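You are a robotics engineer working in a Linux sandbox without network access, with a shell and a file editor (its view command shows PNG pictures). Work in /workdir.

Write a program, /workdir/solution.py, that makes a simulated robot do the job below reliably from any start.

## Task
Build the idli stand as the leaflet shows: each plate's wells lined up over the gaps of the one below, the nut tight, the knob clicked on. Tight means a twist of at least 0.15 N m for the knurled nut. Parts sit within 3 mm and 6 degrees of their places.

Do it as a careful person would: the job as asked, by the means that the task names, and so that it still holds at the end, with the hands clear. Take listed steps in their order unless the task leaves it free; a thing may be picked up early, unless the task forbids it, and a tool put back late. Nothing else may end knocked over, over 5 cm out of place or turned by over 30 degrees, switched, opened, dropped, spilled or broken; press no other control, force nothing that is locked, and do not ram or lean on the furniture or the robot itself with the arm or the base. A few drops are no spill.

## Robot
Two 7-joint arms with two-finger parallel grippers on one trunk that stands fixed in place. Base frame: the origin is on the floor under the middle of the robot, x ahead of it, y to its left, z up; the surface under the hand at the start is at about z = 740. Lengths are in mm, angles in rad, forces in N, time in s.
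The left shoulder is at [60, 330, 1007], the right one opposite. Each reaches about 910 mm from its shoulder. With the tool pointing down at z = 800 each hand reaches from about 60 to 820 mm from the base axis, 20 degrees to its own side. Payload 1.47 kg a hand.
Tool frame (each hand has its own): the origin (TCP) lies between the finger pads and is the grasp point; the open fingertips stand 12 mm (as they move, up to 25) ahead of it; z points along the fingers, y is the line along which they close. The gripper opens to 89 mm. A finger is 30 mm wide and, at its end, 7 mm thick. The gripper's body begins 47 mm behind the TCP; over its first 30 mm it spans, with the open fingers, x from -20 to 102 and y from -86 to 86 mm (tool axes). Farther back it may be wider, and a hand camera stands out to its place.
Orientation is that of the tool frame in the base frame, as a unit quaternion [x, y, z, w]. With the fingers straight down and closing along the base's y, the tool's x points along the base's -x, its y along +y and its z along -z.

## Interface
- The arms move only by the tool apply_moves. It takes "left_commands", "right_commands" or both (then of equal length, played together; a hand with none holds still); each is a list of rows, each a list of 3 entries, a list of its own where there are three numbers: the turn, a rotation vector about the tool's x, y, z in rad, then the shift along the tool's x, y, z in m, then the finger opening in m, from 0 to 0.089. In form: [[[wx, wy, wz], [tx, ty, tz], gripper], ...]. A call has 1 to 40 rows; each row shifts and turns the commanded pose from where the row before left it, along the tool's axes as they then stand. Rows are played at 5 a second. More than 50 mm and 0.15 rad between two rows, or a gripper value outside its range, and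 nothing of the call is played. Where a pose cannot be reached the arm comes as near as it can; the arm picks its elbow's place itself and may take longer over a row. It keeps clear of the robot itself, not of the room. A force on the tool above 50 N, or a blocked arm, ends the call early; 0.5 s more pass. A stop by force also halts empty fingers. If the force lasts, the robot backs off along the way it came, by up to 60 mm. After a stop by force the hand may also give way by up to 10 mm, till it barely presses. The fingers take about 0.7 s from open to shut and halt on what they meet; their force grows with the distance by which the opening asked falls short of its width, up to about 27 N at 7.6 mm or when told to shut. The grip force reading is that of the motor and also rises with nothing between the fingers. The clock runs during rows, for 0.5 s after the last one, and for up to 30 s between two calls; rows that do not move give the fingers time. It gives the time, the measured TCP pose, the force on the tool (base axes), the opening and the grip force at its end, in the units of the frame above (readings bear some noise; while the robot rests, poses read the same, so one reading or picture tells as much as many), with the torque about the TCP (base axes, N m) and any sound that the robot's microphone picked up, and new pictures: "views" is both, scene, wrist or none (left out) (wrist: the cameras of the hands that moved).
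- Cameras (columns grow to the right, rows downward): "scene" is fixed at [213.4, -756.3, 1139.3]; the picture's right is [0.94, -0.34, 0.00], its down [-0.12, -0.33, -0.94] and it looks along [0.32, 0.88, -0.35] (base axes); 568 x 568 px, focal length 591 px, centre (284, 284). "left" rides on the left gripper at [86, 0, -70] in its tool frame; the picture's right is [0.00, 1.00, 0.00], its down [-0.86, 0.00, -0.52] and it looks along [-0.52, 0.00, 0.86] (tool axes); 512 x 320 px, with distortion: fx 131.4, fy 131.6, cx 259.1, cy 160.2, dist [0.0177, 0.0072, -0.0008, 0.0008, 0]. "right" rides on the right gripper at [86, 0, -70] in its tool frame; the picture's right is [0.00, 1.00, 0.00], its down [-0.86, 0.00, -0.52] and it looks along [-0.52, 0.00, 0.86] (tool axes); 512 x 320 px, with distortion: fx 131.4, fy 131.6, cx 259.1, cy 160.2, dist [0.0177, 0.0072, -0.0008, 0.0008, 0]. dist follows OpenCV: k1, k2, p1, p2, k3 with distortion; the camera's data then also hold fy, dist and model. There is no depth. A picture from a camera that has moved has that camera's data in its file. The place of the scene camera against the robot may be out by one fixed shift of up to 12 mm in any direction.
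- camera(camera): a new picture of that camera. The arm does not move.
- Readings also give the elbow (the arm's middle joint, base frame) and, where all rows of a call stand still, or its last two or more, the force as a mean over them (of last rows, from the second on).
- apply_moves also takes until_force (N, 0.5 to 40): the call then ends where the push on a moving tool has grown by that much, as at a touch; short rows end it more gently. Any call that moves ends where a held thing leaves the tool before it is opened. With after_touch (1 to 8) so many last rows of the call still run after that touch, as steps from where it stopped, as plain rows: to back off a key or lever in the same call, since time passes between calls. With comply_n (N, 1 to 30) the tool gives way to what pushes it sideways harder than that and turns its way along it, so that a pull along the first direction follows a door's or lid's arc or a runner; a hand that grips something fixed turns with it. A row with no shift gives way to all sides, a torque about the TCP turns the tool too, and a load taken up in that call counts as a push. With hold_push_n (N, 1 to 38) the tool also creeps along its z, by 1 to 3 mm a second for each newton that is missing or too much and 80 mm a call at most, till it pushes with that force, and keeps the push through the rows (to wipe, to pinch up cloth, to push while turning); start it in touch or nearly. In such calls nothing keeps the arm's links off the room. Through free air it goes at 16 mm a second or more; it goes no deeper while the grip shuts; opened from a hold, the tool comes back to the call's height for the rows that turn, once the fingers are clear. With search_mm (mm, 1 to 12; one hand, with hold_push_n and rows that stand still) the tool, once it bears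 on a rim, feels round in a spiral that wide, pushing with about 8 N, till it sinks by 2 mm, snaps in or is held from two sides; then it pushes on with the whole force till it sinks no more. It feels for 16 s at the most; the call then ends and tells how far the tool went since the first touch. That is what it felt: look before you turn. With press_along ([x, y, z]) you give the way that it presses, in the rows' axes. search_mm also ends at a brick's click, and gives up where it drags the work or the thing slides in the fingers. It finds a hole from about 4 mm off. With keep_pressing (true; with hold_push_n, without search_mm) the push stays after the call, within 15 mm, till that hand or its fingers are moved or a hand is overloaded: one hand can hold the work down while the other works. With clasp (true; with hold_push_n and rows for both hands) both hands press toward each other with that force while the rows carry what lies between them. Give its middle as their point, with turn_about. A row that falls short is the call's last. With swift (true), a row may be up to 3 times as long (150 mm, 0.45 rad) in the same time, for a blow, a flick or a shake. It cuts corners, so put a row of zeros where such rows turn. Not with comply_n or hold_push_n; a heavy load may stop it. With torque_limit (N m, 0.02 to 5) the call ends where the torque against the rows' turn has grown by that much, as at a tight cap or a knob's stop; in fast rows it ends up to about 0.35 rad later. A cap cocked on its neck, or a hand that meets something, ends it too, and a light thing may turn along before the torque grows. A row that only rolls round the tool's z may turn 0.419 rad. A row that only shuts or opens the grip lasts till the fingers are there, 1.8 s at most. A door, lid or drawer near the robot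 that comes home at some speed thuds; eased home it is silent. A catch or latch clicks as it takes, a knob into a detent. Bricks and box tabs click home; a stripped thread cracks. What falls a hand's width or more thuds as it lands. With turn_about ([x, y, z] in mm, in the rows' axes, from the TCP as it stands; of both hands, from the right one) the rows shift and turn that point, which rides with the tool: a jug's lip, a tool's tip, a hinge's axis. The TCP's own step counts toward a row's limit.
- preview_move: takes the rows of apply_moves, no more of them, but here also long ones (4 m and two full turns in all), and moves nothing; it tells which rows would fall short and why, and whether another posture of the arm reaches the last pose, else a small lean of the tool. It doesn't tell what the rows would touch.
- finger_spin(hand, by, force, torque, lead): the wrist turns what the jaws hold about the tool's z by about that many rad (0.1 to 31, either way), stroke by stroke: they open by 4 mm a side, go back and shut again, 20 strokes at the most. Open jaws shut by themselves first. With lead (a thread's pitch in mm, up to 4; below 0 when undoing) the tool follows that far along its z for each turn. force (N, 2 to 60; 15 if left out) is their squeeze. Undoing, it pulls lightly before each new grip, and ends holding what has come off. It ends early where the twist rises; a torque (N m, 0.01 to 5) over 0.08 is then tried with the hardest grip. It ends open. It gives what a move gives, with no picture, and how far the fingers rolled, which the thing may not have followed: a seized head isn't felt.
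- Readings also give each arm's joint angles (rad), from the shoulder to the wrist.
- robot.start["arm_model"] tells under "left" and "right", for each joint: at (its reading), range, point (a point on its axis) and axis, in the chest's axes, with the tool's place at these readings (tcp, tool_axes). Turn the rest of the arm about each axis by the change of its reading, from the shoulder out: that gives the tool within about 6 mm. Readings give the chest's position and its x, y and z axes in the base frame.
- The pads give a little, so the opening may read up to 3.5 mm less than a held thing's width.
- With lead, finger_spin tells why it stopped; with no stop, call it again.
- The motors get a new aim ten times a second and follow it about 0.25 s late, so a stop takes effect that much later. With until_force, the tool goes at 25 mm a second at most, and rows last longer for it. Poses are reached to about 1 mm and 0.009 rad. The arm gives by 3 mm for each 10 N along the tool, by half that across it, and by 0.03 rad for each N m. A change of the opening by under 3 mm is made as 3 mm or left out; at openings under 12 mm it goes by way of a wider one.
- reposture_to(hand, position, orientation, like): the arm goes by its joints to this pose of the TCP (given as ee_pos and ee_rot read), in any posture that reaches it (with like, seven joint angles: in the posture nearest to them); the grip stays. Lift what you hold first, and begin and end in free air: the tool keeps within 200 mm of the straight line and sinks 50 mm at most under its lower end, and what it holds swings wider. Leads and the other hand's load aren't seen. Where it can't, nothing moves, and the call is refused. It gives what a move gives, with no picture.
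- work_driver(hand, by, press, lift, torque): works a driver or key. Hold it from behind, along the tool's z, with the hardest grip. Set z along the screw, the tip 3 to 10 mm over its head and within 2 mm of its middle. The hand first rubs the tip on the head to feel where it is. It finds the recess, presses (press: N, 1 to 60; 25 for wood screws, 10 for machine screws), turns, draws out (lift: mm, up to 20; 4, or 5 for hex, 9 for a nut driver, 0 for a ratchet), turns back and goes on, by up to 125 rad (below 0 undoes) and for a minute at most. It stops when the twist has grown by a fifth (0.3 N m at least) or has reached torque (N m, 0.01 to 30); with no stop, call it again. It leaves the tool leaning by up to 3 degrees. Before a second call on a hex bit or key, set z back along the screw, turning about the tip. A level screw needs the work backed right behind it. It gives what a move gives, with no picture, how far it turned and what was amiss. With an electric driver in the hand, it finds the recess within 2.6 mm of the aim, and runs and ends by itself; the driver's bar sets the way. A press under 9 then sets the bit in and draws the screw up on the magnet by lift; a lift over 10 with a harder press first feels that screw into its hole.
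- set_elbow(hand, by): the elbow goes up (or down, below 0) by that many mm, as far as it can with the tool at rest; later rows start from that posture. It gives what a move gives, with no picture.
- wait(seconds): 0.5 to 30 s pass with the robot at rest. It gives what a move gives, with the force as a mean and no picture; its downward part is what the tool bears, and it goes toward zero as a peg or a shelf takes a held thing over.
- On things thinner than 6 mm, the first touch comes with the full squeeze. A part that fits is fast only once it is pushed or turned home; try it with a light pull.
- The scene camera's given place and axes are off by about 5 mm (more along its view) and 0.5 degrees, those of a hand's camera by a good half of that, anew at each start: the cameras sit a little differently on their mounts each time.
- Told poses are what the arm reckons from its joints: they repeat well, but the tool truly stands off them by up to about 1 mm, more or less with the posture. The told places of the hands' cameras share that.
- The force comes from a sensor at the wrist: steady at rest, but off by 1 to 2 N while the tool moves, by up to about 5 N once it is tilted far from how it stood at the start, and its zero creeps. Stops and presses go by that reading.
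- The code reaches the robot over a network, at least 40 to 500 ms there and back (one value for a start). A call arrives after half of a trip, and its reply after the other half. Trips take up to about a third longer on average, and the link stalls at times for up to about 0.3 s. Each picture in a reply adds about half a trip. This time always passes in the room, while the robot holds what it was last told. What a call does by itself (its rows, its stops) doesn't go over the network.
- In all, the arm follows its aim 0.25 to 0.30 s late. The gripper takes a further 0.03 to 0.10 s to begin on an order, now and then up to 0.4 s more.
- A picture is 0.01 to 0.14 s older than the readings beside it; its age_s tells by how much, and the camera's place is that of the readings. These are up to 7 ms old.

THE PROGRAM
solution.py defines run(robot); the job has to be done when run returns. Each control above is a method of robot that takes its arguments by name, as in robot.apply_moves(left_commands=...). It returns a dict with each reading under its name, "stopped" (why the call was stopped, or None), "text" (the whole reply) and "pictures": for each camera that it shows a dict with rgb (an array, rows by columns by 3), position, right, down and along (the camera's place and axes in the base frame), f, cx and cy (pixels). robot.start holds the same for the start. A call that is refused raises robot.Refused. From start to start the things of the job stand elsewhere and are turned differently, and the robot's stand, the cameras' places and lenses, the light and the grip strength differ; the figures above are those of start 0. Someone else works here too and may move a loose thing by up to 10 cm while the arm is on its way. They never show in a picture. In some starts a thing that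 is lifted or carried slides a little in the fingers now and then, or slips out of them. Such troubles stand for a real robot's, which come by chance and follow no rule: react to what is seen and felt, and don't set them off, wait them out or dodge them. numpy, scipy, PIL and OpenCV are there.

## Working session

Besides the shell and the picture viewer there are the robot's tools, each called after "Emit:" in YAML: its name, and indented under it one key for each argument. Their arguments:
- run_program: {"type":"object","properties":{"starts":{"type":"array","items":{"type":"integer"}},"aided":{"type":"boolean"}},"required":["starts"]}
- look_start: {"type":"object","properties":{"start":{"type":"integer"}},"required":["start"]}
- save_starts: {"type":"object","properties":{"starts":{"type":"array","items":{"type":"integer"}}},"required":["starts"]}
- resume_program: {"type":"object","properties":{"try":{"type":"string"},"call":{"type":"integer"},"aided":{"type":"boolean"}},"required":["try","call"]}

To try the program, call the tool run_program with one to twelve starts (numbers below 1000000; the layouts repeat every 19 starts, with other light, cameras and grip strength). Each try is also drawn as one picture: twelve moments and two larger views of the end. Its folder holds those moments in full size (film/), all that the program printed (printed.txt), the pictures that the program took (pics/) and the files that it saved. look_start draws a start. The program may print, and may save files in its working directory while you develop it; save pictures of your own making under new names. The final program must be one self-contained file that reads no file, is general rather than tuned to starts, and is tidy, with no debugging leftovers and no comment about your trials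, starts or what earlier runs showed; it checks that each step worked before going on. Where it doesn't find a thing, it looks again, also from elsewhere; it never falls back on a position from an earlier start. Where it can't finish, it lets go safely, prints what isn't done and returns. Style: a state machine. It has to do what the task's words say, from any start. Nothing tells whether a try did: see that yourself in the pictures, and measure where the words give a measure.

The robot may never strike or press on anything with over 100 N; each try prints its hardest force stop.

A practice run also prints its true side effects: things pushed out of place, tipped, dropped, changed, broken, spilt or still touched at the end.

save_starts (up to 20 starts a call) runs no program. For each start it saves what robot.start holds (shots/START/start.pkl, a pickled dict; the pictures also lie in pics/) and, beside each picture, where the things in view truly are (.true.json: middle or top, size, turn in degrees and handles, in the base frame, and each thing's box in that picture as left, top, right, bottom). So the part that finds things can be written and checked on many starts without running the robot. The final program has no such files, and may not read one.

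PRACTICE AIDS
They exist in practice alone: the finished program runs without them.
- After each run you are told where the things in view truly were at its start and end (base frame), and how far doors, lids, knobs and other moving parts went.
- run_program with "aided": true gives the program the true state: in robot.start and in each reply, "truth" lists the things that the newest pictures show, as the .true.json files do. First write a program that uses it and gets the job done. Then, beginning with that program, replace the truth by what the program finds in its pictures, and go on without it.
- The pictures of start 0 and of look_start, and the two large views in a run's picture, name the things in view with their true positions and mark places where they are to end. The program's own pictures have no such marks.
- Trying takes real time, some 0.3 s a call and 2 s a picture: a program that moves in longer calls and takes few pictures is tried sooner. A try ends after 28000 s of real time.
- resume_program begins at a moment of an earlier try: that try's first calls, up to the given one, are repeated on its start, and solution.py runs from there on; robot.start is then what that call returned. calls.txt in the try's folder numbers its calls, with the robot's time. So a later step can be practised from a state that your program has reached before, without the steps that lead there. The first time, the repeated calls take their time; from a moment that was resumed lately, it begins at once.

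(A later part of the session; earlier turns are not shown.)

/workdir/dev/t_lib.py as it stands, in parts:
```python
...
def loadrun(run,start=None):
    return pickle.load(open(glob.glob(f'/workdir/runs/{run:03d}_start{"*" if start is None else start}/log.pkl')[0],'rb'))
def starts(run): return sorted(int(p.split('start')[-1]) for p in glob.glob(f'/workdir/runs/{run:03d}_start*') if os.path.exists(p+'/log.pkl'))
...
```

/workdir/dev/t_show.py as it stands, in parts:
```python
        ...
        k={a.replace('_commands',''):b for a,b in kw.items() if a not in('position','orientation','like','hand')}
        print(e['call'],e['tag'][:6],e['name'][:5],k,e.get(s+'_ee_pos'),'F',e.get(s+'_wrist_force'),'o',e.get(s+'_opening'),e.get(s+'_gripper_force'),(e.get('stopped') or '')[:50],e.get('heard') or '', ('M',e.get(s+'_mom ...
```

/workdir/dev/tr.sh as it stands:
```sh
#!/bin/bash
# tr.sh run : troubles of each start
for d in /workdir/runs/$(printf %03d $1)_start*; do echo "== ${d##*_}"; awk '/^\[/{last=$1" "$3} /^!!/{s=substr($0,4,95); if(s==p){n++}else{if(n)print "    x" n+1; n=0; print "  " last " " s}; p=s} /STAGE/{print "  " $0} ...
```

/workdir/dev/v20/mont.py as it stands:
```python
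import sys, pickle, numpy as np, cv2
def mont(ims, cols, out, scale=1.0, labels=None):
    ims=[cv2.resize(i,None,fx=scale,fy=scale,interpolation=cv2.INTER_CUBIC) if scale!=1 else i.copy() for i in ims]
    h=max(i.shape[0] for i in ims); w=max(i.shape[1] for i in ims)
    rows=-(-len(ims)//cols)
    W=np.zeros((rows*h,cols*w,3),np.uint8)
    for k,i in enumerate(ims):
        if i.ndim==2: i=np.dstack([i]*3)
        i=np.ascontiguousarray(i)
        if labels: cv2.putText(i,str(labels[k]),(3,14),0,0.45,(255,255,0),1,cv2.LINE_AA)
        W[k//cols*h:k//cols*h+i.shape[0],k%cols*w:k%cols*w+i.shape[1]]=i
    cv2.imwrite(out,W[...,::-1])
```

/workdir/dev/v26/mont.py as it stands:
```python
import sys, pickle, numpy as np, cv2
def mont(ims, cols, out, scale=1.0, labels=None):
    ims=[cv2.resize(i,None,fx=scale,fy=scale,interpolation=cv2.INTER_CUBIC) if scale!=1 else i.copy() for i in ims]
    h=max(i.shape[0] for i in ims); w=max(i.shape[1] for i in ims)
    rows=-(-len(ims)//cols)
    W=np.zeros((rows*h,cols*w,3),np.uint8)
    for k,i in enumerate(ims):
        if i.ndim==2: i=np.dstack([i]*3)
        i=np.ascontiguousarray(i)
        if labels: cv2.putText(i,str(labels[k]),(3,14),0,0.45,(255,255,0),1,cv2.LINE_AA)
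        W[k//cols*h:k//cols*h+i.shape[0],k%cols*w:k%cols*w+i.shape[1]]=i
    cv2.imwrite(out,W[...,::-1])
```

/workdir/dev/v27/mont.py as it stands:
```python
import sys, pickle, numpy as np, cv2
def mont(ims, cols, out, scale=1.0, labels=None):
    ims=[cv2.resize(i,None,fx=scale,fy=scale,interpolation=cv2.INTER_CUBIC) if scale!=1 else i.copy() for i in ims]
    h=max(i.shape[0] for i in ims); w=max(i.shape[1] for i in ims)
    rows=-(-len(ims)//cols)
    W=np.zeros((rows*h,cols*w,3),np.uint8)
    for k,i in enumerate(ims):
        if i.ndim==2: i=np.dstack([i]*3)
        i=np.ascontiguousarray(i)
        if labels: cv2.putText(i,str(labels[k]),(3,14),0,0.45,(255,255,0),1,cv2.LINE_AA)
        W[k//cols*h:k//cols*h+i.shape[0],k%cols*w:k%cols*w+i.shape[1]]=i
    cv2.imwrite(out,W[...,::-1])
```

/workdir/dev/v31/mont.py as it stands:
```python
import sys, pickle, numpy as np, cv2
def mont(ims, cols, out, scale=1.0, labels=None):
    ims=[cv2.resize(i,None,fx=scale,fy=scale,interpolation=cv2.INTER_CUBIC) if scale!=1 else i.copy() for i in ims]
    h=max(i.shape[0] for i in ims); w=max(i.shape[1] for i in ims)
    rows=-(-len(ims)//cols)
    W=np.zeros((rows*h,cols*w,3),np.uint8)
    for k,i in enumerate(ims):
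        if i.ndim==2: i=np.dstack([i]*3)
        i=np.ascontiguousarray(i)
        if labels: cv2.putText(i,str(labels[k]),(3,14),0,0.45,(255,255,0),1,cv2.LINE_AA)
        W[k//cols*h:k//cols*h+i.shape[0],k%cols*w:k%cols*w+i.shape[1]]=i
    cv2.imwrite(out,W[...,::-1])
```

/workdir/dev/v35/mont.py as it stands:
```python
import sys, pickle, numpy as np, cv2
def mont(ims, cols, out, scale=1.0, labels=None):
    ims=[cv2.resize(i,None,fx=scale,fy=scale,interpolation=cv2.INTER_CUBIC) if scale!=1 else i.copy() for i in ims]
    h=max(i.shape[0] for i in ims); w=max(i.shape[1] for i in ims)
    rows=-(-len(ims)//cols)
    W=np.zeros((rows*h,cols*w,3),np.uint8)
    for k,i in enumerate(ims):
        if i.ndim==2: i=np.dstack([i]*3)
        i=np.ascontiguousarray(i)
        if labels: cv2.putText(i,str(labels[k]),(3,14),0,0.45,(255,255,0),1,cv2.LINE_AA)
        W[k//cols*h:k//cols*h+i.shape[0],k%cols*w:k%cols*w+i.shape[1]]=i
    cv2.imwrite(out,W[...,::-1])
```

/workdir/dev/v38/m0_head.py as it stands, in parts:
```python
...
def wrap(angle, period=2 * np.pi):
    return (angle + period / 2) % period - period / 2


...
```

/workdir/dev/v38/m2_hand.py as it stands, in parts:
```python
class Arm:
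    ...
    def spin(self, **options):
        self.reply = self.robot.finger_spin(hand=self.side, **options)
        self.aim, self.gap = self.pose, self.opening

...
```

Emit:
run_program:
  starts: [174,177,181,195,196,201,202,204,205,206,207,208]
  aided: true

```text
start 174: the program ran to its end; ended at 2458 s after 1035 calls; force stops 0; side effects: none; picture: runs/038_start174/film.png
truly, at the start (base frame, mm): idli stand foot middle [633.0, 64.0, 832.0], turned 90.0 degrees; idli plate middle [543.0, 411.0, 759.0], turned 100.0 degrees; brass spacer middle [714.0, 465.0, 755.0], turned -105.0 degrees; idli plate middle [543.0, 239.0, 759.0], turned 165.0 degrees; brass spacer middle [690.0, 184.0, 757.0], turned 35.0 degrees; idli plate middle [697.0, 325.0, 759.0], turned 130.0 degrees; brass spacer middle [745.0, 200.0, 759.0], turned 90.0 degrees; idli plate middle [542.0, -124.0, 759.0], turned -170.0 degrees; brass spacer middle [881.0, -223.0, 746.0], turned -89.0 degrees; idli plate middle [543.0, -296.0, 759.0], turned 115.0 degrees; brass spacer middle [683.0, -317.0, 755.0], turned -149.0 degrees; drip hood middle [697.0, -210.0, 759.0], turned 90.0 degrees; knurled nut middle [744.0, -85.0, 755.0], turned 90.0 degrees; black lifting knob middle [745.0, -335.0, 764.0], turned 90.0 degrees; hood board middle [620.0, -210.0, 749.0], turned -90.0 degrees; plate board middle [620.0, 325.0, 749.0], turned -90.0 degrees
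truly, at the end (base frame, mm): idli stand foot middle [633.0, 63.0, 832.0], turned 89.0 degrees; idli plate middle [633.0, 62.0, 839.0], turned 120.0 degrees; idli plate middle [632.0, 62.0, 791.0], turned 119.0 degrees; idli plate middle [632.0, 62.0, 815.0], turned 59.0 degrees; idli plate middle [633.0, 62.0, 767.0], turned 180.0 degrees; idli plate middle [633.0, 63.0, 863.0], turned 180.0 degrees; drip hood middle [632.0, 62.0, 886.0], turned 81.0 degrees; knurled nut middle [633.0, 63.0, 902.0], turned 21.0 degrees; black lifting knob middle [700.0, 12.0, 755.0], turned -117.0 degrees; striped tea towel middle [166.0, 830.0, 987.0], its own corners [[307.0, 837.0, 862.0], [32.0, 843.0, 861.0], [32.0, 821.0, 870.0], [305.0, 825.0, 869.0]], 6% lying open; plate board middle [620.0, 325.0, 749.0], turned -90.0 degrees
Not done: knob (step 13)

start 177: the program ran to its end; ended at 1443 s after 514 calls; force stops 0; side effects: none; picture: runs/038_start177/film.png
truly, at the start (base frame, mm): idli stand foot middle [542.0, 146.0, 832.0], turned 87.0 degrees; idli plate middle [404.0, 566.0, 758.0], turned 9.0 degrees; brass spacer middle [573.0, 585.0, 755.0], turned 9.0 degrees; idli plate middle [443.0, 339.0, 759.0], turned 165.0 degrees; brass spacer middle [608.0, 293.0, 755.0], turned -41.0 degrees; idli plate middle [597.0, 425.0, 759.0], turned 130.0 degrees; brass spacer middle [645.0, 300.0, 759.0], turned 90.0 degrees; idli plate middle [437.0, -17.0, 759.0], turned -171.0 degrees; brass spacer middle [638.0, 32.0, 755.0], turned 44.0 degrees; idli plate middle [434.0, -189.0, 759.0], turned 114.0 degrees; brass spacer middle [575.0, -230.0, 759.0], turned 89.0 degrees; drip hood middle [589.0, -106.0, 759.0], turned 89.0 degrees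; knurled nut middle [705.0, -140.0, 746.0], turned -15.0 degrees; black lifting knob middle [685.0, -236.0, 755.0], turned 102.0 degrees; plate board middle [520.0, 425.0, 749.0], turned -90.0 degrees; hood board middle [512.0, -104.0, 749.0], turned -91.0 degrees
truly, at the end (base frame, mm): idli stand foot middle [538.0, 144.0, 832.0], turned 67.0 degrees; idli plate middle [539.0, 145.0, 863.0], turned -65.0 degrees; idli plate middle [538.0, 144.0, 791.0], turned 115.0 degrees; idli plate middle [538.0, 145.0, 839.0], turned 115.0 degrees; idli plate middle [538.0, 144.0, 815.0], turned 175.0 degrees; drip hood middle [539.0, 144.0, 887.0], turned 63.0 degrees; knurled nut middle [538.0, 144.0, 903.0], turned -50.0 degrees; plate board middle [520.0, 425.0, 749.0], turned -90.0 degrees; folded orange t-shirt middle [535.0, -644.0, 771.0], turned -89.0 degrees; folded white t-shirt middle [545.0, -640.0, 750.0], turned -91.0 degrees
The idli stand is built.

start 181: the program ran to its end; ended at 1311 s after 533 calls; force stops 0; side effects: none; picture: runs/038_start181/film.png
truly, at the start (base frame, mm): idli stand foot middle [661.0, 5.0, 832.0], turned -10.0 degrees; idli plate middle [500.0, 374.0, 759.0], turned 174.0 degrees; brass spacer middle [627.0, 408.0, 755.0], turned -118.0 degrees; idli plate middle [543.0, 189.0, 759.0], turned 165.0 degrees; brass spacer middle [685.0, 150.0, 759.0], turned 90.0 degrees; idli plate middle [697.0, 275.0, 759.0], turned 130.0 degrees; brass spacer middle [761.0, 146.0, 757.0], turned 94.0 degrees; idli plate middle [543.0, -169.0, 759.0], turned -170.0 degrees; brass spacer middle [685.0, -130.0, 759.0], turned 90.0 degrees; idli plate middle [543.0, -341.0, 759.0], turned 115.0 degrees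; brass spacer middle [685.0, -380.0, 759.0], turned 90.0 degrees; drip hood middle [697.0, -255.0, 759.0], turned 90.0 degrees; knurled nut middle [849.0, -344.0, 746.0], turned -110.0 degrees; black lifting knob middle [737.0, -373.0, 764.0], turned 42.0 degrees; plate board middle [620.0, 275.0, 749.0], turned -90.0 degrees; hood board middle [620.0, -255.0, 749.0], turned -90.0 degrees
truly, at the end (base frame, mm): idli stand foot middle [663.0, 5.0, 832.0], turned -15.0 degrees; idli plate middle [663.0, 5.0, 863.0], turned 144.0 degrees; idli plate middle [663.0, 5.0, 767.0], turned 145.0 degrees; idli plate middle [663.0, 5.0, 839.0], turned 84.0 degrees; idli plate middle [663.0, 4.0, 791.0], turned -156.0 degrees; idli plate middle [663.0, 5.0, 815.0], turned 145.0 degrees; drip hood middle [663.0, 5.0, 886.0], turned 90.0 degrees; knurled nut middle [663.0, 5.0, 902.0], turned 154.0 degrees; black lifting knob middle [663.0, 5.0, 928.0], turned -11.0 degrees; plate board middle [620.0, 275.0, 749.0], turned -90.0 degrees; hood board middle [620.0, -255.0, 749.0], turned -90.0 degrees
The idli stand is built.

start 195: the program ran to its end; ended at 1529 s after 667 calls; force stops 0; side effects: none; picture: runs/038_start195/film.png
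truly, at the start (base frame, mm): idli stand foot middle [433.0, 101.0, 832.0], turned -86.0 degrees; idli plate middle [355.0, 547.0, 756.0], turned 40.0 degrees; brass spacer middle [501.0, 537.0, 755.0], turned 1.0 degrees; idli plate middle [343.0, 289.0, 759.0], turned 165.0 degrees; brass spacer middle [492.0, 334.0, 755.0], turned 105.0 degrees; idli plate middle [604.0, 441.0, 756.0], turned -87.0 degrees; brass spacer middle [477.0, 237.0, 758.0], turned 111.0 degrees; idli plate middle [343.0, -69.0, 759.0], turned -170.0 degrees; brass spacer middle [485.0, -30.0, 759.0], turned 90.0 degrees; idli plate middle [343.0, -241.0, 759.0], turned 115.0 degrees; brass spacer middle [596.0, -218.0, 746.0], turned 75.0 degrees; drip hood middle [497.0, -155.0, 759.0], turned 90.0 degrees; knurled nut middle [560.0, -27.0, 755.0], turned -142.0 degrees; black lifting knob middle [545.0, -280.0, 764.0], turned 90.0 degrees; hood board middle [420.0, -155.0, 749.0], turned -90.0 degrees; idli stand leaflet middle [710.0, 80.0, 873.0], turned -96.0 degrees
truly, at the end (base frame, mm): idli stand foot middle [434.0, 103.0, 832.0], turned -112.0 degrees; idli plate middle [433.0, 103.0, 814.0], turned 3.0 degrees; idli plate middle [434.0, 103.0, 767.0], turned 124.0 degrees; idli plate middle [433.0, 104.0, 838.0], turned -58.0 degrees; idli plate middle [434.0, 103.0, 791.0], turned -176.0 degrees; idli plate middle [434.0, 104.0, 862.0], turned 123.0 degrees; drip hood middle [434.0, 103.0, 886.0], turned 55.0 degrees; knurled nut middle [434.0, 103.0, 902.0], turned 71.0 degrees; black lifting knob middle [434.0, 103.0, 928.0], turned 133.0 degrees; plate board middle [420.0, 375.0, 749.0], turned -90.0 degrees; folded orange t-shirt middle [435.0, -695.0, 771.0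], turned -89.0 degrees; folded white t-shirt middle [445.0, -690.0, 750.0], turned -91.0 degrees; red napkin middle [577.0, 677.0, 755.0], its own corners [[609.0, 710.0, 741.0], [659.0, 660.0, 741.0], [622.0, 599.0, 741.0], [486.0, 752.0, 741.0]], 32% lying open; hood board middle [420.0, -155.0, 749.0], turned -90.0 degrees
The idli stand is built.

start 196: the program ran to its end; ended at 1436 s after 589 calls; force stops 0; side effects: none; picture: runs/038_start196/film.png
truly, at the start (base frame, mm): idli stand foot middle [542.0, 146.0, 832.0], turned 87.0 degrees; idli plate middle [404.0, 566.0, 758.0], turned 9.0 degrees; brass spacer middle [573.0, 585.0, 755.0], turned 9.0 degrees; idli plate middle [443.0, 339.0, 759.0], turned 165.0 degrees; brass spacer middle [608.0, 293.0, 755.0], turned -41.0 degrees; idli plate middle [597.0, 425.0, 759.0], turned 130.0 degrees; brass spacer middle [645.0, 300.0, 759.0], turned 90.0 degrees; idli plate middle [437.0, -17.0, 759.0], turned -171.0 degrees; brass spacer middle [638.0, 32.0, 755.0], turned 44.0 degrees; idli plate middle [434.0, -189.0, 759.0], turned 114.0 degrees; brass spacer middle [575.0, -230.0, 759.0], turned 89.0 degrees; drip hood middle [589.0, -106.0, 759.0], turned 89.0 degrees; knurled nut middle [705.0, -140.0, 746.0], turned -15.0 degrees; black lifting knob middle [685.0, -236.0, 755.0], turned 102.0 degrees; hood board middle [512.0, -104.0, 749.0], turned -91.0 degrees; striped tea towel middle [66.0, 930.0, 987.0], its own corners [[207.0, 937.0, 862.0], [-68.0, 943.0, 861.0], [-68.0, 921.0, 870.0], [205.0, 925.0, 869.0]], 6% lying open
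truly, at the end (base frame, mm): idli stand foot middle [542.0, 146.0, 832.0], turned 75.0 degrees; idli plate middle [543.0, 146.0, 863.0], turned -57.0 degrees; idli plate middle [543.0, 146.0, 839.0], turned 123.0 degrees; idli plate middle [543.0, 146.0, 767.0], turned -178.0 degrees; drip hood middle [543.0, 146.0, 887.0], turned 73.0 degrees; knurled nut middle [542.0, 146.0, 903.0], turned -43.0 degrees; plate board middle [520.0, 425.0, 749.0], turned -90.0 degrees; folded orange t-shirt middle [535.0, -644.0, 771.0], turned -89.0 degrees; folded white t-shirt middle [545.0, -640.0, 750.0], turned -91.0 degrees
The idli stand is built.

start 201: the program ran to its end; ended at 1251 s after 511 calls; force stops 0; side effects: none; picture: runs/038_start201/film.png
truly, at the start (base frame, mm): idli stand foot middle [615.0, 106.0, 832.0], turned -99.0 degrees; idli plate middle [543.0, 461.0, 759.0], turned 100.0 degrees; brass spacer middle [730.0, 509.0, 755.0], turned 94.0 degrees; idli plate middle [543.0, 289.0, 759.0], turned 165.0 degrees; brass spacer middle [685.0, 250.0, 759.0], turned 90.0 degrees; idli plate middle [697.0, 375.0, 759.0], turned 130.0 degrees; brass spacer middle [745.0, 250.0, 759.0], turned 90.0 degrees; idli plate middle [537.0, -71.0, 759.0], turned -173.0 degrees; brass spacer middle [882.0, -191.0, 746.0], turned 142.0 degrees; idli plate middle [528.0, -243.0, 759.0], turned 112.0 degrees; brass spacer middle [795.0, -275.0, 746.0], turned 115.0 degrees; drip hood middle [687.0, -165.0, 759.0], turned 87.0 degrees; knurled nut middle [741.0, -43.0, 755.0], turned 87.0 degrees; black lifting knob middle [728.0, -293.0, 764.0], turned 87.0 degrees; hood board middle [610.0, -161.0, 749.0], turned -93.0 degrees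; plate board middle [620.0, 375.0, 749.0], turned -90.0 degrees
truly, at the end (base frame, mm): idli stand foot middle [616.0, 106.0, 832.0], turned -102.0 degrees; idli plate middle [616.0, 106.0, 839.0], turned 116.0 degrees; idli plate middle [616.0, 107.0, 791.0], turned 116.0 degrees; idli plate middle [616.0, 106.0, 815.0], turned 56.0 degrees; idli plate middle [616.0, 107.0, 767.0], turned 177.0 degrees; idli plate middle [616.0, 106.0, 863.0], turned 56.0 degrees; drip hood middle [616.0, 107.0, 886.0], turned 91.0 degrees; knurled nut middle [616.0, 106.0, 902.0], turned 6.0 degrees; black lifting knob middle [616.0, 106.0, 928.0], turned 87.0 degrees; plate board middle [620.0, 375.0, 749.0], turned -90.0 degrees; folded orange t-shirt middle [635.0, -694.0, 771.0], turned -89.0 degrees; folded white t-shirt middle [645.0, -690.0, 750.0], turned -91.0 degrees
The idli stand is built.

start 202: the program ran to its end; ended at 1237 s after 493 calls; force stops 0; side effects: none; picture: runs/038_start202/film.png
truly, at the start (base frame, mm): idli stand foot middle [515.0, 114.0, 832.0], turned -75.0 degrees; idli plate middle [393.0, 461.0, 759.0], turned 100.0 degrees; brass spacer middle [577.0, 520.0, 755.0], turned 30.0 degrees; idli plate middle [346.0, 203.0, 756.0], turned 100.0 degrees; brass spacer middle [553.0, 233.0, 755.0], turned 161.0 degrees; idli plate middle [547.0, 375.0, 759.0], turned 130.0 degrees; brass spacer middle [595.0, 250.0, 759.0], turned 90.0 degrees; idli plate middle [393.0, -69.0, 759.0], turned -170.0 degrees; brass spacer middle [535.0, -30.0, 759.0], turned 90.0 degrees; idli plate middle [393.0, -241.0, 759.0], turned 115.0 degrees; brass spacer middle [535.0, -280.0, 759.0], turned 90.0 degrees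; drip hood middle [547.0, -155.0, 759.0], turned 90.0 degrees; knurled nut middle [595.0, -30.0, 755.0], turned 90.0 degrees; black lifting knob middle [595.0, -280.0, 764.0], turned 90.0 degrees; hood board middle [470.0, -155.0, 749.0], turned -90.0 degrees; plate board middle [470.0, 375.0, 749.0], turned -90.0 degrees
truly, at the end (base frame, mm): idli stand foot middle [515.0, 111.0, 832.0], turned -85.0 degrees; idli plate middle [515.0, 111.0, 838.0], turned 130.0 degrees; idli plate middle [516.0, 111.0, 791.0], turned 138.0 degrees; idli plate middle [515.0, 111.0, 815.0], turned 77.0 degrees; idli plate middle [516.0, 111.0, 767.0], turned -160.0 degrees; idli plate middle [515.0, 111.0, 862.0], turned -171.0 degrees; drip hood middle [516.0, 112.0, 886.0], turned 82.0 degrees; knurled nut middle [515.0, 111.0, 902.0], turned -25.0 degrees; black lifting knob middle [515.0, 111.0, 928.0], turned 90.0 degrees; plate board middle [470.0, 375.0, 749.0], turned -90.0 degrees; folded orange t-shirt middle [485.0, -695.0, 771.0], turned -89.0 degrees; folded white t-shirt middle [495.0, -691.0, 750.0], turned -91.0 degrees; red napkin middle [628.0, 676.0, 755.0], its own corners [[659.0, 710.0, 741.0], [709.0, 660.0, 741.0], [672.0, 598.0, 741.0], [536.0, 752.0, 741.0]], 32% lying open
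The idli stand is built.

start 204: the program ran to its end; ended at 1204 s after 502 calls; force stops 0; side effects: none; picture: runs/038_start204/film.png
truly, at the start (base frame, mm): idli stand foot middle [643.0, 165.0, 832.0], turned -88.0 degrees; idli plate middle [491.0, 573.0, 759.0], turned -80.0 degrees; brass spacer middle [633.0, 583.0, 755.0], turned -17.0 degrees; idli plate middle [543.0, 339.0, 759.0], turned 165.0 degrees; brass spacer middle [687.0, 282.0, 755.0], turned 118.0 degrees; idli plate middle [697.0, 425.0, 759.0], turned 130.0 degrees; brass spacer middle [745.0, 300.0, 759.0], turned 90.0 degrees; idli plate middle [528.0, -20.0, 759.0], turned -169.0 degrees; brass spacer middle [670.0, 20.0, 759.0], turned 91.0 degrees; idli plate middle [530.0, -192.0, 759.0], turned 116.0 degrees; brass spacer middle [672.0, -230.0, 759.0], turned 91.0 degrees; drip hood middle [683.0, -105.0, 759.0], turned 91.0 degrees; knurled nut middle [730.0, 21.0, 755.0], turned 91.0 degrees; black lifting knob middle [798.0, -216.0, 755.0], turned -180.0 degrees; folded orange t-shirt middle [635.0, -645.0, 771.0], turned -89.0 degrees; folded white t-shirt middle [645.0, -641.0, 750.0], turned -91.0 degrees
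truly, at the end (base frame, mm): idli stand foot middle [644.0, 167.0, 832.0], turned -94.0 degrees; idli plate middle [644.0, 166.0, 862.0], turned 172.0 degrees; idli plate middle [644.0, 166.0, 838.0], turned 113.0 degrees; idli plate middle [644.0, 166.0, 767.0], turned 174.0 degrees; drip hood middle [644.0, 166.0, 886.0], turned 76.0 degrees; knurled nut middle [644.0, 167.0, 902.0], turned -33.0 degrees; plate board middle [620.0, 425.0, 749.0], turned -90.0 degrees; folded orange t-shirt middle [635.0, -645.0, 771.0], turned -89.0 degrees; folded white t-shirt middle [645.0, -641.0, 750.0], turned -91.0 degrees
The idli stand is built.

start 205: the program ran to its end; ended at 1155 s after 411 calls; force stops 0; side effects: none; picture: runs/038_start205/film.png
truly, at the start (base frame, mm): idli stand foot middle [460.0, 210.0, 832.0], turned -90.0 degrees; idli plate middle [343.0, 561.0, 759.0], turned 100.0 degrees; brass spacer middle [558.0, 608.0, 755.0], turned -128.0 degrees; idli plate middle [277.0, 218.0, 750.0], turned -109.0 degrees; brass spacer middle [464.0, 333.0, 755.0], turned -32.0 degrees; idli plate middle [497.0, 475.0, 759.0], turned 130.0 degrees; brass spacer middle [545.0, 350.0, 759.0], turned 90.0 degrees; idli plate middle [344.0, 25.0, 759.0], turned -171.0 degrees; brass spacer middle [670.0, -56.0, 746.0], turned 143.0 degrees; idli plate middle [340.0, -147.0, 759.0], turned 114.0 degrees; brass spacer middle [481.0, -189.0, 759.0], turned 89.0 degrees; drip hood middle [496.0, -65.0, 759.0], turned 89.0 degrees; knurled nut middle [547.0, 59.0, 755.0], turned 89.0 degrees; black lifting knob middle [541.0, -191.0, 764.0], turned 89.0 degrees; plate board middle [420.0, 475.0, 749.0], turned -90.0 degrees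; hood board middle [419.0, -63.0, 749.0], turned -91.0 degrees
truly, at the end (base frame, mm): idli plate middle [460.0, 211.0, 814.0], turned 59.0 degrees; idli plate middle [461.0, 210.0, 791.0], turned -120.0 degrees; idli plate middle [460.0, 211.0, 838.0], turned 119.0 degrees; idli plate middle [461.0, 210.0, 767.0], turned -178.0 degrees; idli plate middle [460.0, 210.0, 862.0], turned 58.0 degrees; drip hood middle [460.0, 210.0, 886.0], turned 65.0 degrees; knurled nut middle [460.0, 211.0, 902.0], turned -51.0 degrees; black lifting knob middle [460.0, 211.0, 928.0], turned 118.0 degrees; folded orange t-shirt middle [435.0, -595.0, 771.0], turned -89.0 degrees; plate board middle [420.0, 475.0, 749.0], turned -90.0 degrees; folded white t-shirt middle [445.0, -590.0, 750.0], turned -91.0 degrees
The idli stand is built.

start 206: the program ran to its end; ended at 1234 s after 434 calls; force stops 0; side effects: none; picture: runs/038_start206/film.png
truly, at the start (base frame, mm): idli stand foot middle [523.0, 111.0, 832.0], turned -174.0 degrees; idli plate middle [385.0, 427.0, 759.0], turned -25.0 degrees; brass spacer middle [591.0, 552.0, 749.0], turned 21.0 degrees; idli plate middle [347.0, 209.0, 755.0], turned -1.0 degrees; brass spacer middle [562.0, 318.0, 755.0], turned 10.0 degrees; idli plate middle [637.0, 424.0, 757.0], turned 4.0 degrees; brass spacer middle [517.0, 295.0, 755.0], turned -122.0 degrees; idli plate middle [393.0, -69.0, 759.0], turned -170.0 degrees; brass spacer middle [535.0, -30.0, 759.0], turned 90.0 degrees; idli plate middle [380.0, -253.0, 759.0], turned 94.0 degrees; brass spacer middle [535.0, -280.0, 759.0], turned 90.0 degrees; drip hood middle [547.0, -155.0, 759.0], turned 90.0 degrees; knurled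 nut middle [702.0, -223.0, 746.0], turned -59.0 degrees; black lifting knob middle [595.0, -280.0, 764.0], turned 90.0 degrees; plate board middle [470.0, 375.0, 749.0], turned -90.0 degrees; hood board middle [470.0, -155.0, 749.0], turned -90.0 degrees
truly, at the end (base frame, mm): idli stand foot middle [526.0, 111.0, 832.0], turned -177.0 degrees; idli plate middle [525.0, 110.0, 839.0], turned 25.0 degrees; idli plate middle [526.0, 110.0, 791.0], turned 25.0 degrees; idli plate middle [526.0, 111.0, 863.0], turned -35.0 degrees; idli plate middle [526.0, 111.0, 767.0], turned -153.0 degrees; idli plate middle [526.0, 111.0, 815.0], turned 86.0 degrees; drip hood middle [526.0, 111.0, 886.0], turned 95.0 degrees; knurled nut middle [526.0, 111.0, 902.0], turned -141.0 degrees; black lifting knob middle [526.0, 111.0, 928.0], turned 90.0 degrees; plate board middle [470.0, 375.0, 749.0], turned -90.0 degrees; folded orange t-shirt middle [485.0, -695.0, 771.0], turned -89.0 degrees; folded white t-shirt middle [495.0, -691.0, 750.0], turned -91.0 degrees; red napkin middle [628.0, 676.0, 755.0], its own corners [[659.0, 710.0, 741.0], [709.0, 660.0, 741.0], [672.0, 598.0, 741.0], [536.0, 752.0, 741.0]], 32% lying open
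The idli stand is built.

start 207: the program ran to its end; ended at 1297 s after 508 calls; force stops 0; side effects: none; picture: runs/038_start207/film.png
truly, at the start (base frame, mm): idli stand foot middle [433.0, 112.0, 832.0], turned -10.0 degrees; idli plate middle [343.0, 461.0, 759.0], turned 100.0 degrees; brass spacer middle [548.0, 556.0, 749.0], turned -168.0 degrees; idli plate middle [313.0, 289.0, 759.0], turned 0.0 degrees; brass spacer middle [485.0, 250.0, 759.0], turned 90.0 degrees; idli plate middle [517.0, 421.0, 759.0], turned 174.0 degrees; brass spacer middle [545.0, 250.0, 759.0], turned 90.0 degrees; idli plate middle [343.0, -69.0, 759.0], turned -170.0 degrees; brass spacer middle [485.0, -30.0, 759.0], turned 90.0 degrees; idli plate middle [343.0, -241.0, 759.0], turned 115.0 degrees; brass spacer middle [484.0, -263.0, 757.0], turned 153.0 degrees; drip hood middle [497.0, -155.0, 759.0], turned 90.0 degrees; knurled nut middle [717.0, -166.0, 746.0], turned 91.0 degrees; black lifting knob middle [545.0, -280.0, 764.0], turned 90.0 degrees; hood board middle [420.0, -155.0, 749.0], turned -90.0 degrees; plate board middle [420.0, 375.0, 749.0], turned -90.0 degrees
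truly, at the end (base frame, mm): idli stand foot middle [434.0, 112.0, 832.0], turned -16.0 degrees; idli plate middle [433.0, 111.0, 838.0], turned 127.0 degrees; idli plate middle [434.0, 111.0, 815.0], turned -52.0 degrees; idli plate middle [434.0, 111.0, 862.0], turned -173.0 degrees; idli plate middle [434.0, 111.0, 767.0], turned -172.0 degrees; idli plate middle [434.0, 111.0, 791.0], turned 8.0 degrees; drip hood middle [434.0, 111.0, 886.0], turned 85.0 degrees; knurled nut middle [434.0, 112.0, 902.0], turned -2.0 degrees; black lifting knob middle [434.0, 112.0, 928.0], turned 90.0 degrees; plate board middle [420.0, 375.0, 749.0], turned -90.0 degrees; folded orange t-shirt middle [435.0, -695.0, 771.0], turned -89.0 degrees; folded white t-shirt middle [445.0, -691.0, 750.0], turned -91.0 degrees; red napkin middle [578.0, 676.0, 755.0], its own corners [[609.0, 710.0, 741.0], [659.0, 660.0, 741.0], [622.0, 598.0, 741.0], [486.0, 752.0, 741.0]], 32% lying open; hood board middle [420.0, -155.0, 749.0], turned -90.0 degrees
The idli stand is built.

start 208: the program ran to its end; ended at 1321 s after 471 calls; force stops 0; side effects: none; picture: runs/038_start208/film.png
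truly, at the start (base frame, mm): idli stand foot middle [489.0, 4.0, 832.0], turned 106.0 degrees; idli plate middle [341.0, 424.0, 757.0], turned 89.0 degrees; brass spacer middle [574.0, 407.0, 755.0], turned 27.0 degrees; idli plate middle [393.0, 189.0, 759.0], turned 165.0 degrees; brass spacer middle [535.0, 150.0, 759.0], turned 90.0 degrees; idli plate middle [547.0, 275.0, 759.0], turned 130.0 degrees; brass spacer middle [577.0, 148.0, 755.0], turned -137.0 degrees; idli plate middle [393.0, -169.0, 759.0], turned -170.0 degrees; brass spacer middle [535.0, -130.0, 759.0], turned 90.0 degrees; idli plate middle [393.0, -341.0, 759.0], turned 115.0 degrees; brass spacer middle [549.0, -369.0, 755.0], turned 92.0 degrees; drip hood middle [547.0, -255.0, 759.0], turned 90.0 degrees; knurled nut middle [595.0, -130.0, 755.0], turned 90.0 degrees; black lifting knob middle [595.0, -380.0, 764.0], turned 90.0 degrees; plate board middle [470.0, 275.0, 749.0], turned -90.0 degrees; hood board middle [470.0, -255.0, 749.0], turned -90.0 degrees
truly, at the end (base frame, mm): idli stand foot middle [489.0, 4.0, 832.0], turned 102.0 degrees; idli plate middle [490.0, 4.0, 863.0], turned 39.0 degrees; idli plate middle [489.0, 5.0, 767.0], turned 161.0 degrees; idli plate middle [490.0, 4.0, 839.0], turned 99.0 degrees; idli plate middle [489.0, 4.0, 791.0], turned -140.0 degrees; idli plate middle [489.0, 4.0, 815.0], turned 160.0 degrees; brass spacer middle [489.0, 4.0, 879.0], turned 167.0 degrees; drip hood middle [489.0, 3.0, 887.0], turned 88.0 degrees; knurled nut middle [489.0, 4.0, 902.0], turned 25.0 degrees; black lifting knob middle [489.0, 4.0, 928.0], turned 90.0 degrees; plate board middle [470.0, 275.0, 749.0], turned -90.0 degrees; hood board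 middle [470.0, -255.0, 749.0], turned -90.0 degrees; red napkin middle [628.0, 576.0, 755.0], its own corners [[659.0, 610.0, 741.0], [709.0, 560.0, 741.0], [672.0, 498.0, 741.0], [536.0, 652.0, 741.0]], 32% lying open; folded orange t-shirt middle [485.0, -795.0, 771.0], turned -89.0 degrees; folded white t-shirt middle [495.0, -791.0, 750.0], turned -91.0 degrees
The idli stand is built.
```

```bash
cd /workdir/dev; export OMP_NUM_THREADS=1; cat > t_yaw.py <<'E'
# t_yaw.py run [starts]: true yaw of the foot and of the plates on the rod, whenever it changes
from t_lib import *
run=int(sys.argv[1])
for st in list(map(int,sys.argv[2:])) or starts(run):
    L=loadrun(run,st); cur={}; c=None; print('==',st); last=''
    for e in L:
        T=e.get('truth') or []
        for t in T:
            if 'foot' in t['name']: c=np.array(t['centre'][:2]); cur['f']=t['yaw']
        for t in T:
            if c is not None and t['name']=='idli plate' and np.linalg.norm(t['centre'][:2]-c)<5 and t['centre'][2]<870:
                k=(t['centre'][2]-767)/24
                if abs(k-round(k))<0.15: cur[int(round(k))]=t['yaw']
        ks=sorted(k for k in cur if k!='f')
        s='foot %s '%cur.get('f')+' '.join('%+.0f'%wrap(cur[b]-cur[a]-60,120) for a,b in zip(ks,ks[1:]))+' | low-foot %s'%(round(wrap(cur[0]-cur['f'],120)) if 0 in cur else '')
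        if T and s!=last: print('  c%d %s step %s: %s'%(e['call'],e['tag'],e['extra'].get('step'),s)); last=s
E
python3 t_yaw.py 38 202 195 177; grep -v "^     [fp]" ../runs/038_start202/trace.txt | tail -24 | cut -c1-150
```

```text
== 202
  c0 start step None: foot -75.0  | low-foot 
  c46 seat step 0: foot -75.0  | low-foot 45
  c104 seat step 2: foot -75.0 +0 | low-foot 45
  c106 release step 2: foot -75.0 -1 | low-foot 45
  c168 seat step 4: foot -75.0 -1 +0 | low-foot 45
  c219 seat step 6: foot -75.0 -1 +0 -1 | low-foot 45
  c284 survey step 8: foot -75.0 -1 +0 -5 | low-foot 45
  c334 grasp step 8: foot -75.0 -1 +0 -7 | low-foot 45
  c346 seat step 8: foot -75.0 -1 +0 -7 +0 | low-foot 45
  c468 approach step 12: foot -85.0 -1 -1 -8 +0 | low-foot 44
  c488 release step 12: foot -85.0 -2 -1 -7 -1 | low-foot 45
== 195
  c0 start step None: foot -86.0  | low-foot 
  c44 seat step 0: foot -86.0  | low-foot -4
  c112 seat step 2: foot -86.0 +0 | low-foot -4
  c245 regrip step 4: foot -86.0 +0 +0 | low-foot -4
  c304 seat step 6: foot -86.0 +0 +0 +0 | low-foot -4
  c436 seat step 8: foot -86.0 +0 +0 +0 +1 | low-foot -4
  c620 approach step 12: foot -112.0 +0 -1 -1 +0 | low-foot -4
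  c665 release step 12: foot -112.0 +0 -1 -1 +1 | low-foot -4
== 177
  c0 start step None: foot 87.0  | low-foot 
  c38 seat step 0: foot 87.0  | low-foot -12
  c99 seat step 2: foot 87.0 +7 | low-foot -12
  c103 seat step 2: foot 86.0 +0 | low-foot -11
  c162 seat step 4: foot 86.0 +0 +0 | low-foot -11
  c226 seat step 6: foot 86.0 +0 +0 +0 | low-foot -11
  c297 seat step 8: foot 86.0 +0 +0 +0 +0 | low-foot -11
  c483 approach step 12: foot 67.0 +0 +0 +0 -1 | low-foot -12
  c508 release step 12: foot 67.0 +0 +0 +0 +0 | low-foot -12
[11 t954 c426 cpu0] thread [515.4 113.2 916.4] 
[11 t958 c428 cpu0] seat [515.3 113.6 902.8] 
     stand [515.5 113. ] yaw 51.8 75
[12 t962 c430 cpu0] release 
[12 t962 c430 cpu0] choose 
     stand [514.6 111.8] yaw 51.8 67
[12 t1138 c443 cpu0] screw [515.4 111.5 924.6] the twist at the wrist rose to the torque asked for
[12 t1169 c464 cpu0] tighten [515.7 111.5 925.4] None
[12 t1169 c464 cpu1] choose knob right [ 596.  -281.4  762.8] cost 0.65 
[12 t1186 c470 cpu4] approach 
     held [-0.   0.   0.6] 0.0 deg [72.]
[12 t1195 c475 cpu0] grasp open 34.0
     held [-0.   0.   0.1] 0.0 deg [71.]
     held [ 0.  -0.   0.1] 0.0 deg [68.]
     stand [515.7 112.8] yaw 51.8 73
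[12 t1204 c478 cpu0] carry 
[12 t1215 c483 cpu0] thread [515.6 113.8 916.2] 
[12 t1218 c484 cpu0] seat [515.8 113.4 913.1] 
[12 t1223 c486 cpu0] click [515.3 113.2 910.3] 
     stand [515.4 112.9] yaw 51.8 78
[13 t1228 c488 cpu0] release 
[13 t1228 c488 cpu0] choose 
!! The idli stand is built.
[13 t1237 c493 cpu0] finish 
```

```bash
cd /workdir/dev; ./tr.sh 38 2>&1 | cut -c1-220; grep "^\[12\|^!!\|part" ../runs/038_start174/trace.txt | tail -75 | cut -c1-150
```

```text
== start174
  [8 c267 carry: the plate has left the fingers
  [9 t826 c339 cpu0] choose spacer right [ 872.3 -217.7  746.5] cost 2.58 STAGE
  [12 c485 carry: the knob has left the fingers
  [12 c531 choose: no knob is in sight and in reach
    x11
  [12 c1029 Not done: knob (step 13)
== start177
  [10 c338 approach: the hood is not where it was seen
  [13 c508 The idli stand is built.
== start181
  [12 c427 carry: the knob has left the fingers
  [12 t1190 c481 cpu4] choose knob right [ 763.3 -196.1  763.9] cost 0.70 STAGE
  [13 c528 The idli stand is built.
== start195
  [4 c169 carry: the plate has left the fingers
  [4 c236 thread: the plate has left the fingers
  [7 c318 carry: the spacer has left the fingers
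  [13 c665 The idli stand is built.
== start196
  [4 c155 carry: the plate has left the fingers
    x2
  [8 c335 regrip: the plate is not on the rod
  [13 c584 The idli stand is built.
== start201
  [13 c506 The idli stand is built.
== start202
  [8 c268 carry: the plate has left the fingers
  [8 c272 regrip: the plate is not on the rod
  [13 c488 The idli stand is built.
== start204
  [13 c497 The idli stand is built.
== start205
  [13 c409 The idli stand is built.
== start206
  [13 c429 The idli stand is built.
== start207
  [13 c503 The idli stand is built.
== start208
  [13 c467 The idli stand is built.
     part [ 541.7 -123.6  756.2] tilt 1 [62. 56.]
     part [ 541.7 -123.5  756.2] tilt 1 [62. 55. 56.]
     part [689.7 183.3 750.2] tilt 14 [85. 82.]
     part [745.7 197.4 752.1] tilt 0 [86. 86.]
     part [745.8 197.3 751.9] tilt 0 [86. 86. 85.]
     part [542.7 240.2 757.1] tilt 0 [72. 69.]
     part [542.8 240.1 757.2] tilt 0 [71. 69. 61.]
     part [689.3 183.7 750.5] tilt 15 [86. 85.]
     part [689.6 183.5 750.1] tilt 14 [84. 84. 81.]
     part [698.  323.5 757.3] tilt 0 [78. 74.]
     part [697.9 323.5 757.2] tilt 0 [78. 74. 74.]
     part [715.2 463.1 748.5] tilt 0 [85. 84.]
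     part [715.2 462.9 748.4] tilt 0 [85. 83. 81.]
     part [542.8 409.5 757.8] tilt 0 [87. 83.]
     part [542.8 409.4 757.7] tilt 1 [86. 83. 78.]
     part [ 683.  -316.2  747.4] tilt 0 [73. 73.]
     part [ 682.4 -315.8  747. ] tilt 0 [71. 71. 62.]
     part [ 541.9 -296.4  756.3] tilt 1 [71. 68.]
     part [ 541.9 -296.5  756.2] tilt 1 [71. 68. 55.]
!! carry: the plate has left the fingers
     part [ 551.5 -108.9  756.2] tilt 1 [61. 60.]
     part [ 551.6 -108.9  756.4] tilt 1 [60. 60. 56.]
     part [ 881.4 -220.5  738.5] tilt 0 [70. 69.]
     part [ 881.5 -221.   738.5] tilt 0 [69. 64. 86.]
     part [ 542.1 -123.2  746.8] tilt 0 [76. 76.]
     part [ 542.3 -123.1  746.9] tilt 0 [75. 74. 67.]
     part [ 695.8 -209.2  756.7] tilt 0 [67. 63.]
     part [ 695.8 -209.2  756.8] tilt 0 [66. 63. 60.]
     part [743.7 -84.6 747.4] tilt 0 [64. 71.]
     part [743.7 -84.6 747.5] tilt 0 [63. 70. 62.]
[12 t1071 c438 cpu0] release 
[12 t1071 c438 cpu0] choose 
[12 t1262 c457 cpu0] screw [631.3  61.8 927.4] the twist at the wrist rose to the torque asked for
[12 t1279 c468 cpu0] tighten [630.9  62.1 925.1] None
[12 t1279 c468 cpu1] choose knob right [ 745.1 -334.3  764.5] cost 0.65 
     part [ 744.6 -333.2  746.3] tilt 0 [77. 77.]
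     part [ 744.8 -333.1  746.4] tilt 0 [78. 75. 80.]
[12 t1309 c480 cpu5] approach 
[12 t1320 c485 cpu0] grasp open 33.7
!! carry: the knob has left the fingers
[12 t1327 c487 cpu0] recover 
[12 t1410 c531 cpu3] survey [631.9  62.5] k(700,9)
!! choose: no knob is in sight and in reach
[12 t1410 c531 cpu0] recover 
[12 t1516 c583 cpu3] survey [632.  63.] k(700,9)
!! choose: no knob is in sight and in reach
[12 t1516 c583 cpu0] recover 
[12 t1625 c635 cpu3] survey [631.9  62.6] k(697,9)
!! choose: no knob is in sight and in reach
[12 t1625 c635 cpu0] recover 
[12 t1718 c680 cpu3] survey [632.   62.4] k(700,12)
!! choose: no knob is in sight and in reach
[12 t1718 c680 cpu0] recover 
[12 t1823 c731 cpu3] survey [632.   62.8] k(697,12)
!! choose: no knob is in sight and in reach
[12 t1823 c731 cpu0] recover 
[12 t1931 c783 cpu4] survey [632.1  62.4] k(697,9)
!! choose: no knob is in sight and in reach
[12 t1931 c783 cpu0] recover 
[12 t2025 c828 cpu3] survey [632.   62.4] k(700,9)
!! choose: no knob is in sight and in reach
[12 t2025 c828 cpu0] recover 
[12 t2133 c880 cpu3] survey [631.5  62.6] k(700,9)
!! choose: no knob is in sight and in reach
[12 t2133 c880 cpu0] recover 
[12 t2239 c932 cpu3] survey [632.1  62.6] k(697,9)
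!! choose: no knob is in sight and in reach
[12 t2239 c932 cpu0] recover 
[12 t2333 c977 cpu3] survey [632.   62.4] k(700,9)
!! choose: no knob is in sight and in reach
[12 t2333 c977 cpu0] recover 
[12 t2438 c1029 cpu3] survey [631.4  62.6] k(697,9)
!! choose: no knob is in sight and in reach
!! Not done: knob (step 13)
[12 t2458 c1035 cpu0] finish 
```

```bash
cd /workdir/dev; export OMP_NUM_THREADS=1; cat > t_tmp.py <<'E'
from t_lib import *
run=38
for st in starts(run):
    L=loadrun(run,st); f=[(e['call'],t['yaw']) for e in L for t in e.get('truth') or [] if 'foot' in t['name']]
    E=[e for e in L if e['tag'] in('screw','tighten')]; a,b=E[0]['call'],E[-1]['call']
    y0=[y for c,y in f if c<=a+12][-1]; y1=[y for c,y in f if c>b][0]
    s='left' if any(e['kw'].get('hand')=='left' for e in E if e['name']=='finger_spin') else 'right'
    print(st,'foot turned',y1-y0,[ (e['text'][e['text'].find('rolled'):][:40] if 'rolled' in e['text'] else '') for e in E if e['name']=='finger_spin'])
    T=[e for e in E if e['tag']=='tighten']; m0=T[0][s+'_moment'][2]; f0=T[0][s+'_wrist_force'][2]
    print('    ',' '.join('%.2f/%.0f'%(e[s+'_moment'][2]-m0,e[s+'_wrist_force'][2]-f0) for e in T[1:]))
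print([e['text'] for e in E if e['name']=='finger_spin'][-1][:900])
E
python3 t_tmp.py
```

```text
174 foot turned -1.0 ['rolled: 14.992\nstrokes: 6', 'rolled: 14.992\nstrokes: 6', 'rolled: 7.557\nstrokes: 5\nstopped: the tw']
     0.00/0 0.14/6 0.15/6 0.16/7 0.19/7 0.20/8 0.21/8 0.22/9 0.14/0 0.01/0
177 foot turned -19.0 ['rolled: 14.992\nstrokes: 6', 'rolled: 14.992\nstrokes: 6', 'rolled: 7.837\nstrokes: 5\nstopped: the tw']
     0.01/0 0.17/6 0.17/7 0.21/8 0.19/8 0.30/7 0.24/8 0.09/0 0.00/0
181 foot turned -5.0 ['rolled: 14.992\nstrokes: 6', 'rolled: 14.992\nstrokes: 6', 'rolled: 7.365\nstrokes: 5\nstopped: the tw']
     0.00/0 0.11/5 0.13/5 0.18/6 0.18/6 0.19/7 0.20/6 0.20/8 0.22/8 0.22/8 0.15/-0 0.00/0
195 foot turned -26.0 ['rolled: 14.992\nstrokes: 6', 'rolled: 14.992\nstrokes: 6', 'rolled: 7.034\nstrokes: 5\nstopped: the tw']
     0.00/0 0.10/6 0.13/8 0.11/10 0.13/10 0.13/10 0.15/10 0.15/12 0.18/12 0.16/14 0.01/0 0.01/0 0.02/0 0.01/0 -0.03/7 -0.02/7 0.19/9 0.21/9 0.21/9 0.22/10 0.23/11 0.20/12 0.23/10 0.01/0 0.00/0 0.02/0 0.01/0 -0.04/9 0.00/8 0.19/8 0.35/9 0.33/8 0.03/-5 0.01/0
196 foot turned -11.0 ['rolled: 14.992\nstrokes: 6', 'rolled: 14.992\nstrokes: 6', 'rolled: 7.854\nstrokes: 5\nstopped: the tw']
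     0.00/0 0.17/5 0.16/6 0.26/8 0.21/7 0.09/1 0.00/0
201 foot turned -3.0 ['rolled: 14.992\nstrokes: 6', 'rolled: 14.992\nstrokes: 6', 'rolled: 7.383\nstrokes: 5\nstopped: the tw']
     0.00/0 0.10/6 0.11/6 0.13/7 0.13/9 0.16/8 0.16/10 0.22/9 0.20/10 0.17/10 0.07/-0 -0.01/0 -0.01/0 -0.02/0 -0.05/7 0.20/6 0.21/6 0.12/0 0.00/0
202 foot turned -10.0 ['rolled: 14.992\nstrokes: 6', 'rolled: 14.992\nstrokes: 6', 'rolled: 7.994\nstrokes: 5\nstopped: the tw']
     0.09/0 0.13/6 0.15/6 0.16/7 0.15/7 0.19/7 0.16/7 0.19/8 0.18/8 0.20/9 0.13/-0 0.00/0 0.00/0 -0.01/0 -0.11/6 0.18/6 0.22/6 0.22/7 0.11/0 0.00/0
204 foot turned -6.0 ['rolled: 14.992\nstrokes: 6', 'rolled: 14.992\nstrokes: 6', 'rolled: 8.186\nstrokes: 5\nstopped: the tw']
     -0.01/0 0.14/6 0.11/6 0.11/7 0.14/7 0.18/8 0.17/8 0.17/10 0.15/9 0.18/10 0.02/0 -0.01/0 -0.01/0 -0.01/0 -0.05/6 0.01/6 0.19/6 0.20/6 0.22/8 0.11/0 0.00/0
205 foot turned -12.0 ['rolled: 14.992\nstrokes: 6', 'rolled: 14.992\nstrokes: 6', 'rolled: 7.924\nstrokes: 5\nstopped: the tw']
     0.21/0 0.18/7 0.15/7 0.15/9 0.18/8 0.20/9 0.19/10 0.21/12 0.20/12 0.24/12 0.11/-0 0.00/-0 0.00/-0 -0.01/-0 -0.04/6 0.13/7 0.38/8 0.36/8 0.14/-0 0.00/-0
206 foot turned -3.0 ['rolled: 14.992\nstrokes: 6', 'rolled: 14.992\nstrokes: 6', 'rolled: 7.54\nstrokes: 5\nstopped: the twi']
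     -0.01/0 0.12/4 0.16/5 0.15/5 0.18/6 0.19/5 0.21/7 0.19/8 0.23/8 0.28/8 0.10/0 0.00/0
207 foot turned -6.0 ['rolled: 14.992\nstrokes: 6', 'rolled: 14.992\nstrokes: 6', 'rolled: 7.871\nstrokes: 5\nstopped: the tw']
     0.01/0 0.14/6 0.13/6 0.16/7 0.17/7 0.16/9 0.19/9 0.21/10 0.19/10 0.24/9 0.10/-0 0.02/-0 0.01/-0 0.01/-0 -0.03/6 0.09/6 0.23/6 0.26/7 0.09/0 0.01/0
208 foot turned -4.0 ['rolled: 14.992\nstrokes: 6', 'rolled: 14.992\nstrokes: 6', 'rolled: 8.517\nstrokes: 5\nstopped: the tw']
     0.00/0 0.09/4 0.14/6 0.17/6 0.15/7 0.20/7 0.18/9 0.22/8 0.21/8 0.13/-0 0.00/0
clock: 1174.7
left_ee_pos: [380.4, 479.9, 1049.5]
left_ee_rot: [-0.26, 0.966, 0.0, -0.002]
left_wrist_force: [-0.4, -0.7, -0.1]
left_mean force: [-0.33, -0.84, -0.14]
left_moment: [0.1, -0.05, -0.02]
left_opening: 34.3
left_gripper_force: 0.1
left_joint angles: [0.623, -0.67, -0.782, 2.189, -0.456, 1.48, -2.609]
left_elbow: [-42.0, 449.0, 1260.1]
right_ee_pos: [488.9, 4.3, 925.9]
right_ee_rot: [0.887, 0.461, -0.001, -0.002]
right_wrist_force: [-0.5, -0.2, 0.7]
right_mean force: [-0.46, -0.42, 0.73]
right_moment: [0.02, -0.08, 0.02]
right_opening: 42.1
right_gripper_force: 0.1
right_joint angles: [0.358, 0.297, 0.337, 1.803, -0.105, 1.061, -0.225]
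right_elbow: [178.9, -267.1, 1272.9]
chest position: [0.0, -0.2, 1007.0]
chest axes: [[1.0, 0.0, 0.0], [0.0, 1.0, 0.0], [0.0, 0.0, 1.0]]
fingers rolled: 8.517
strokes: 5
stopped: the twist at the wrist rose to the torque asked for
```

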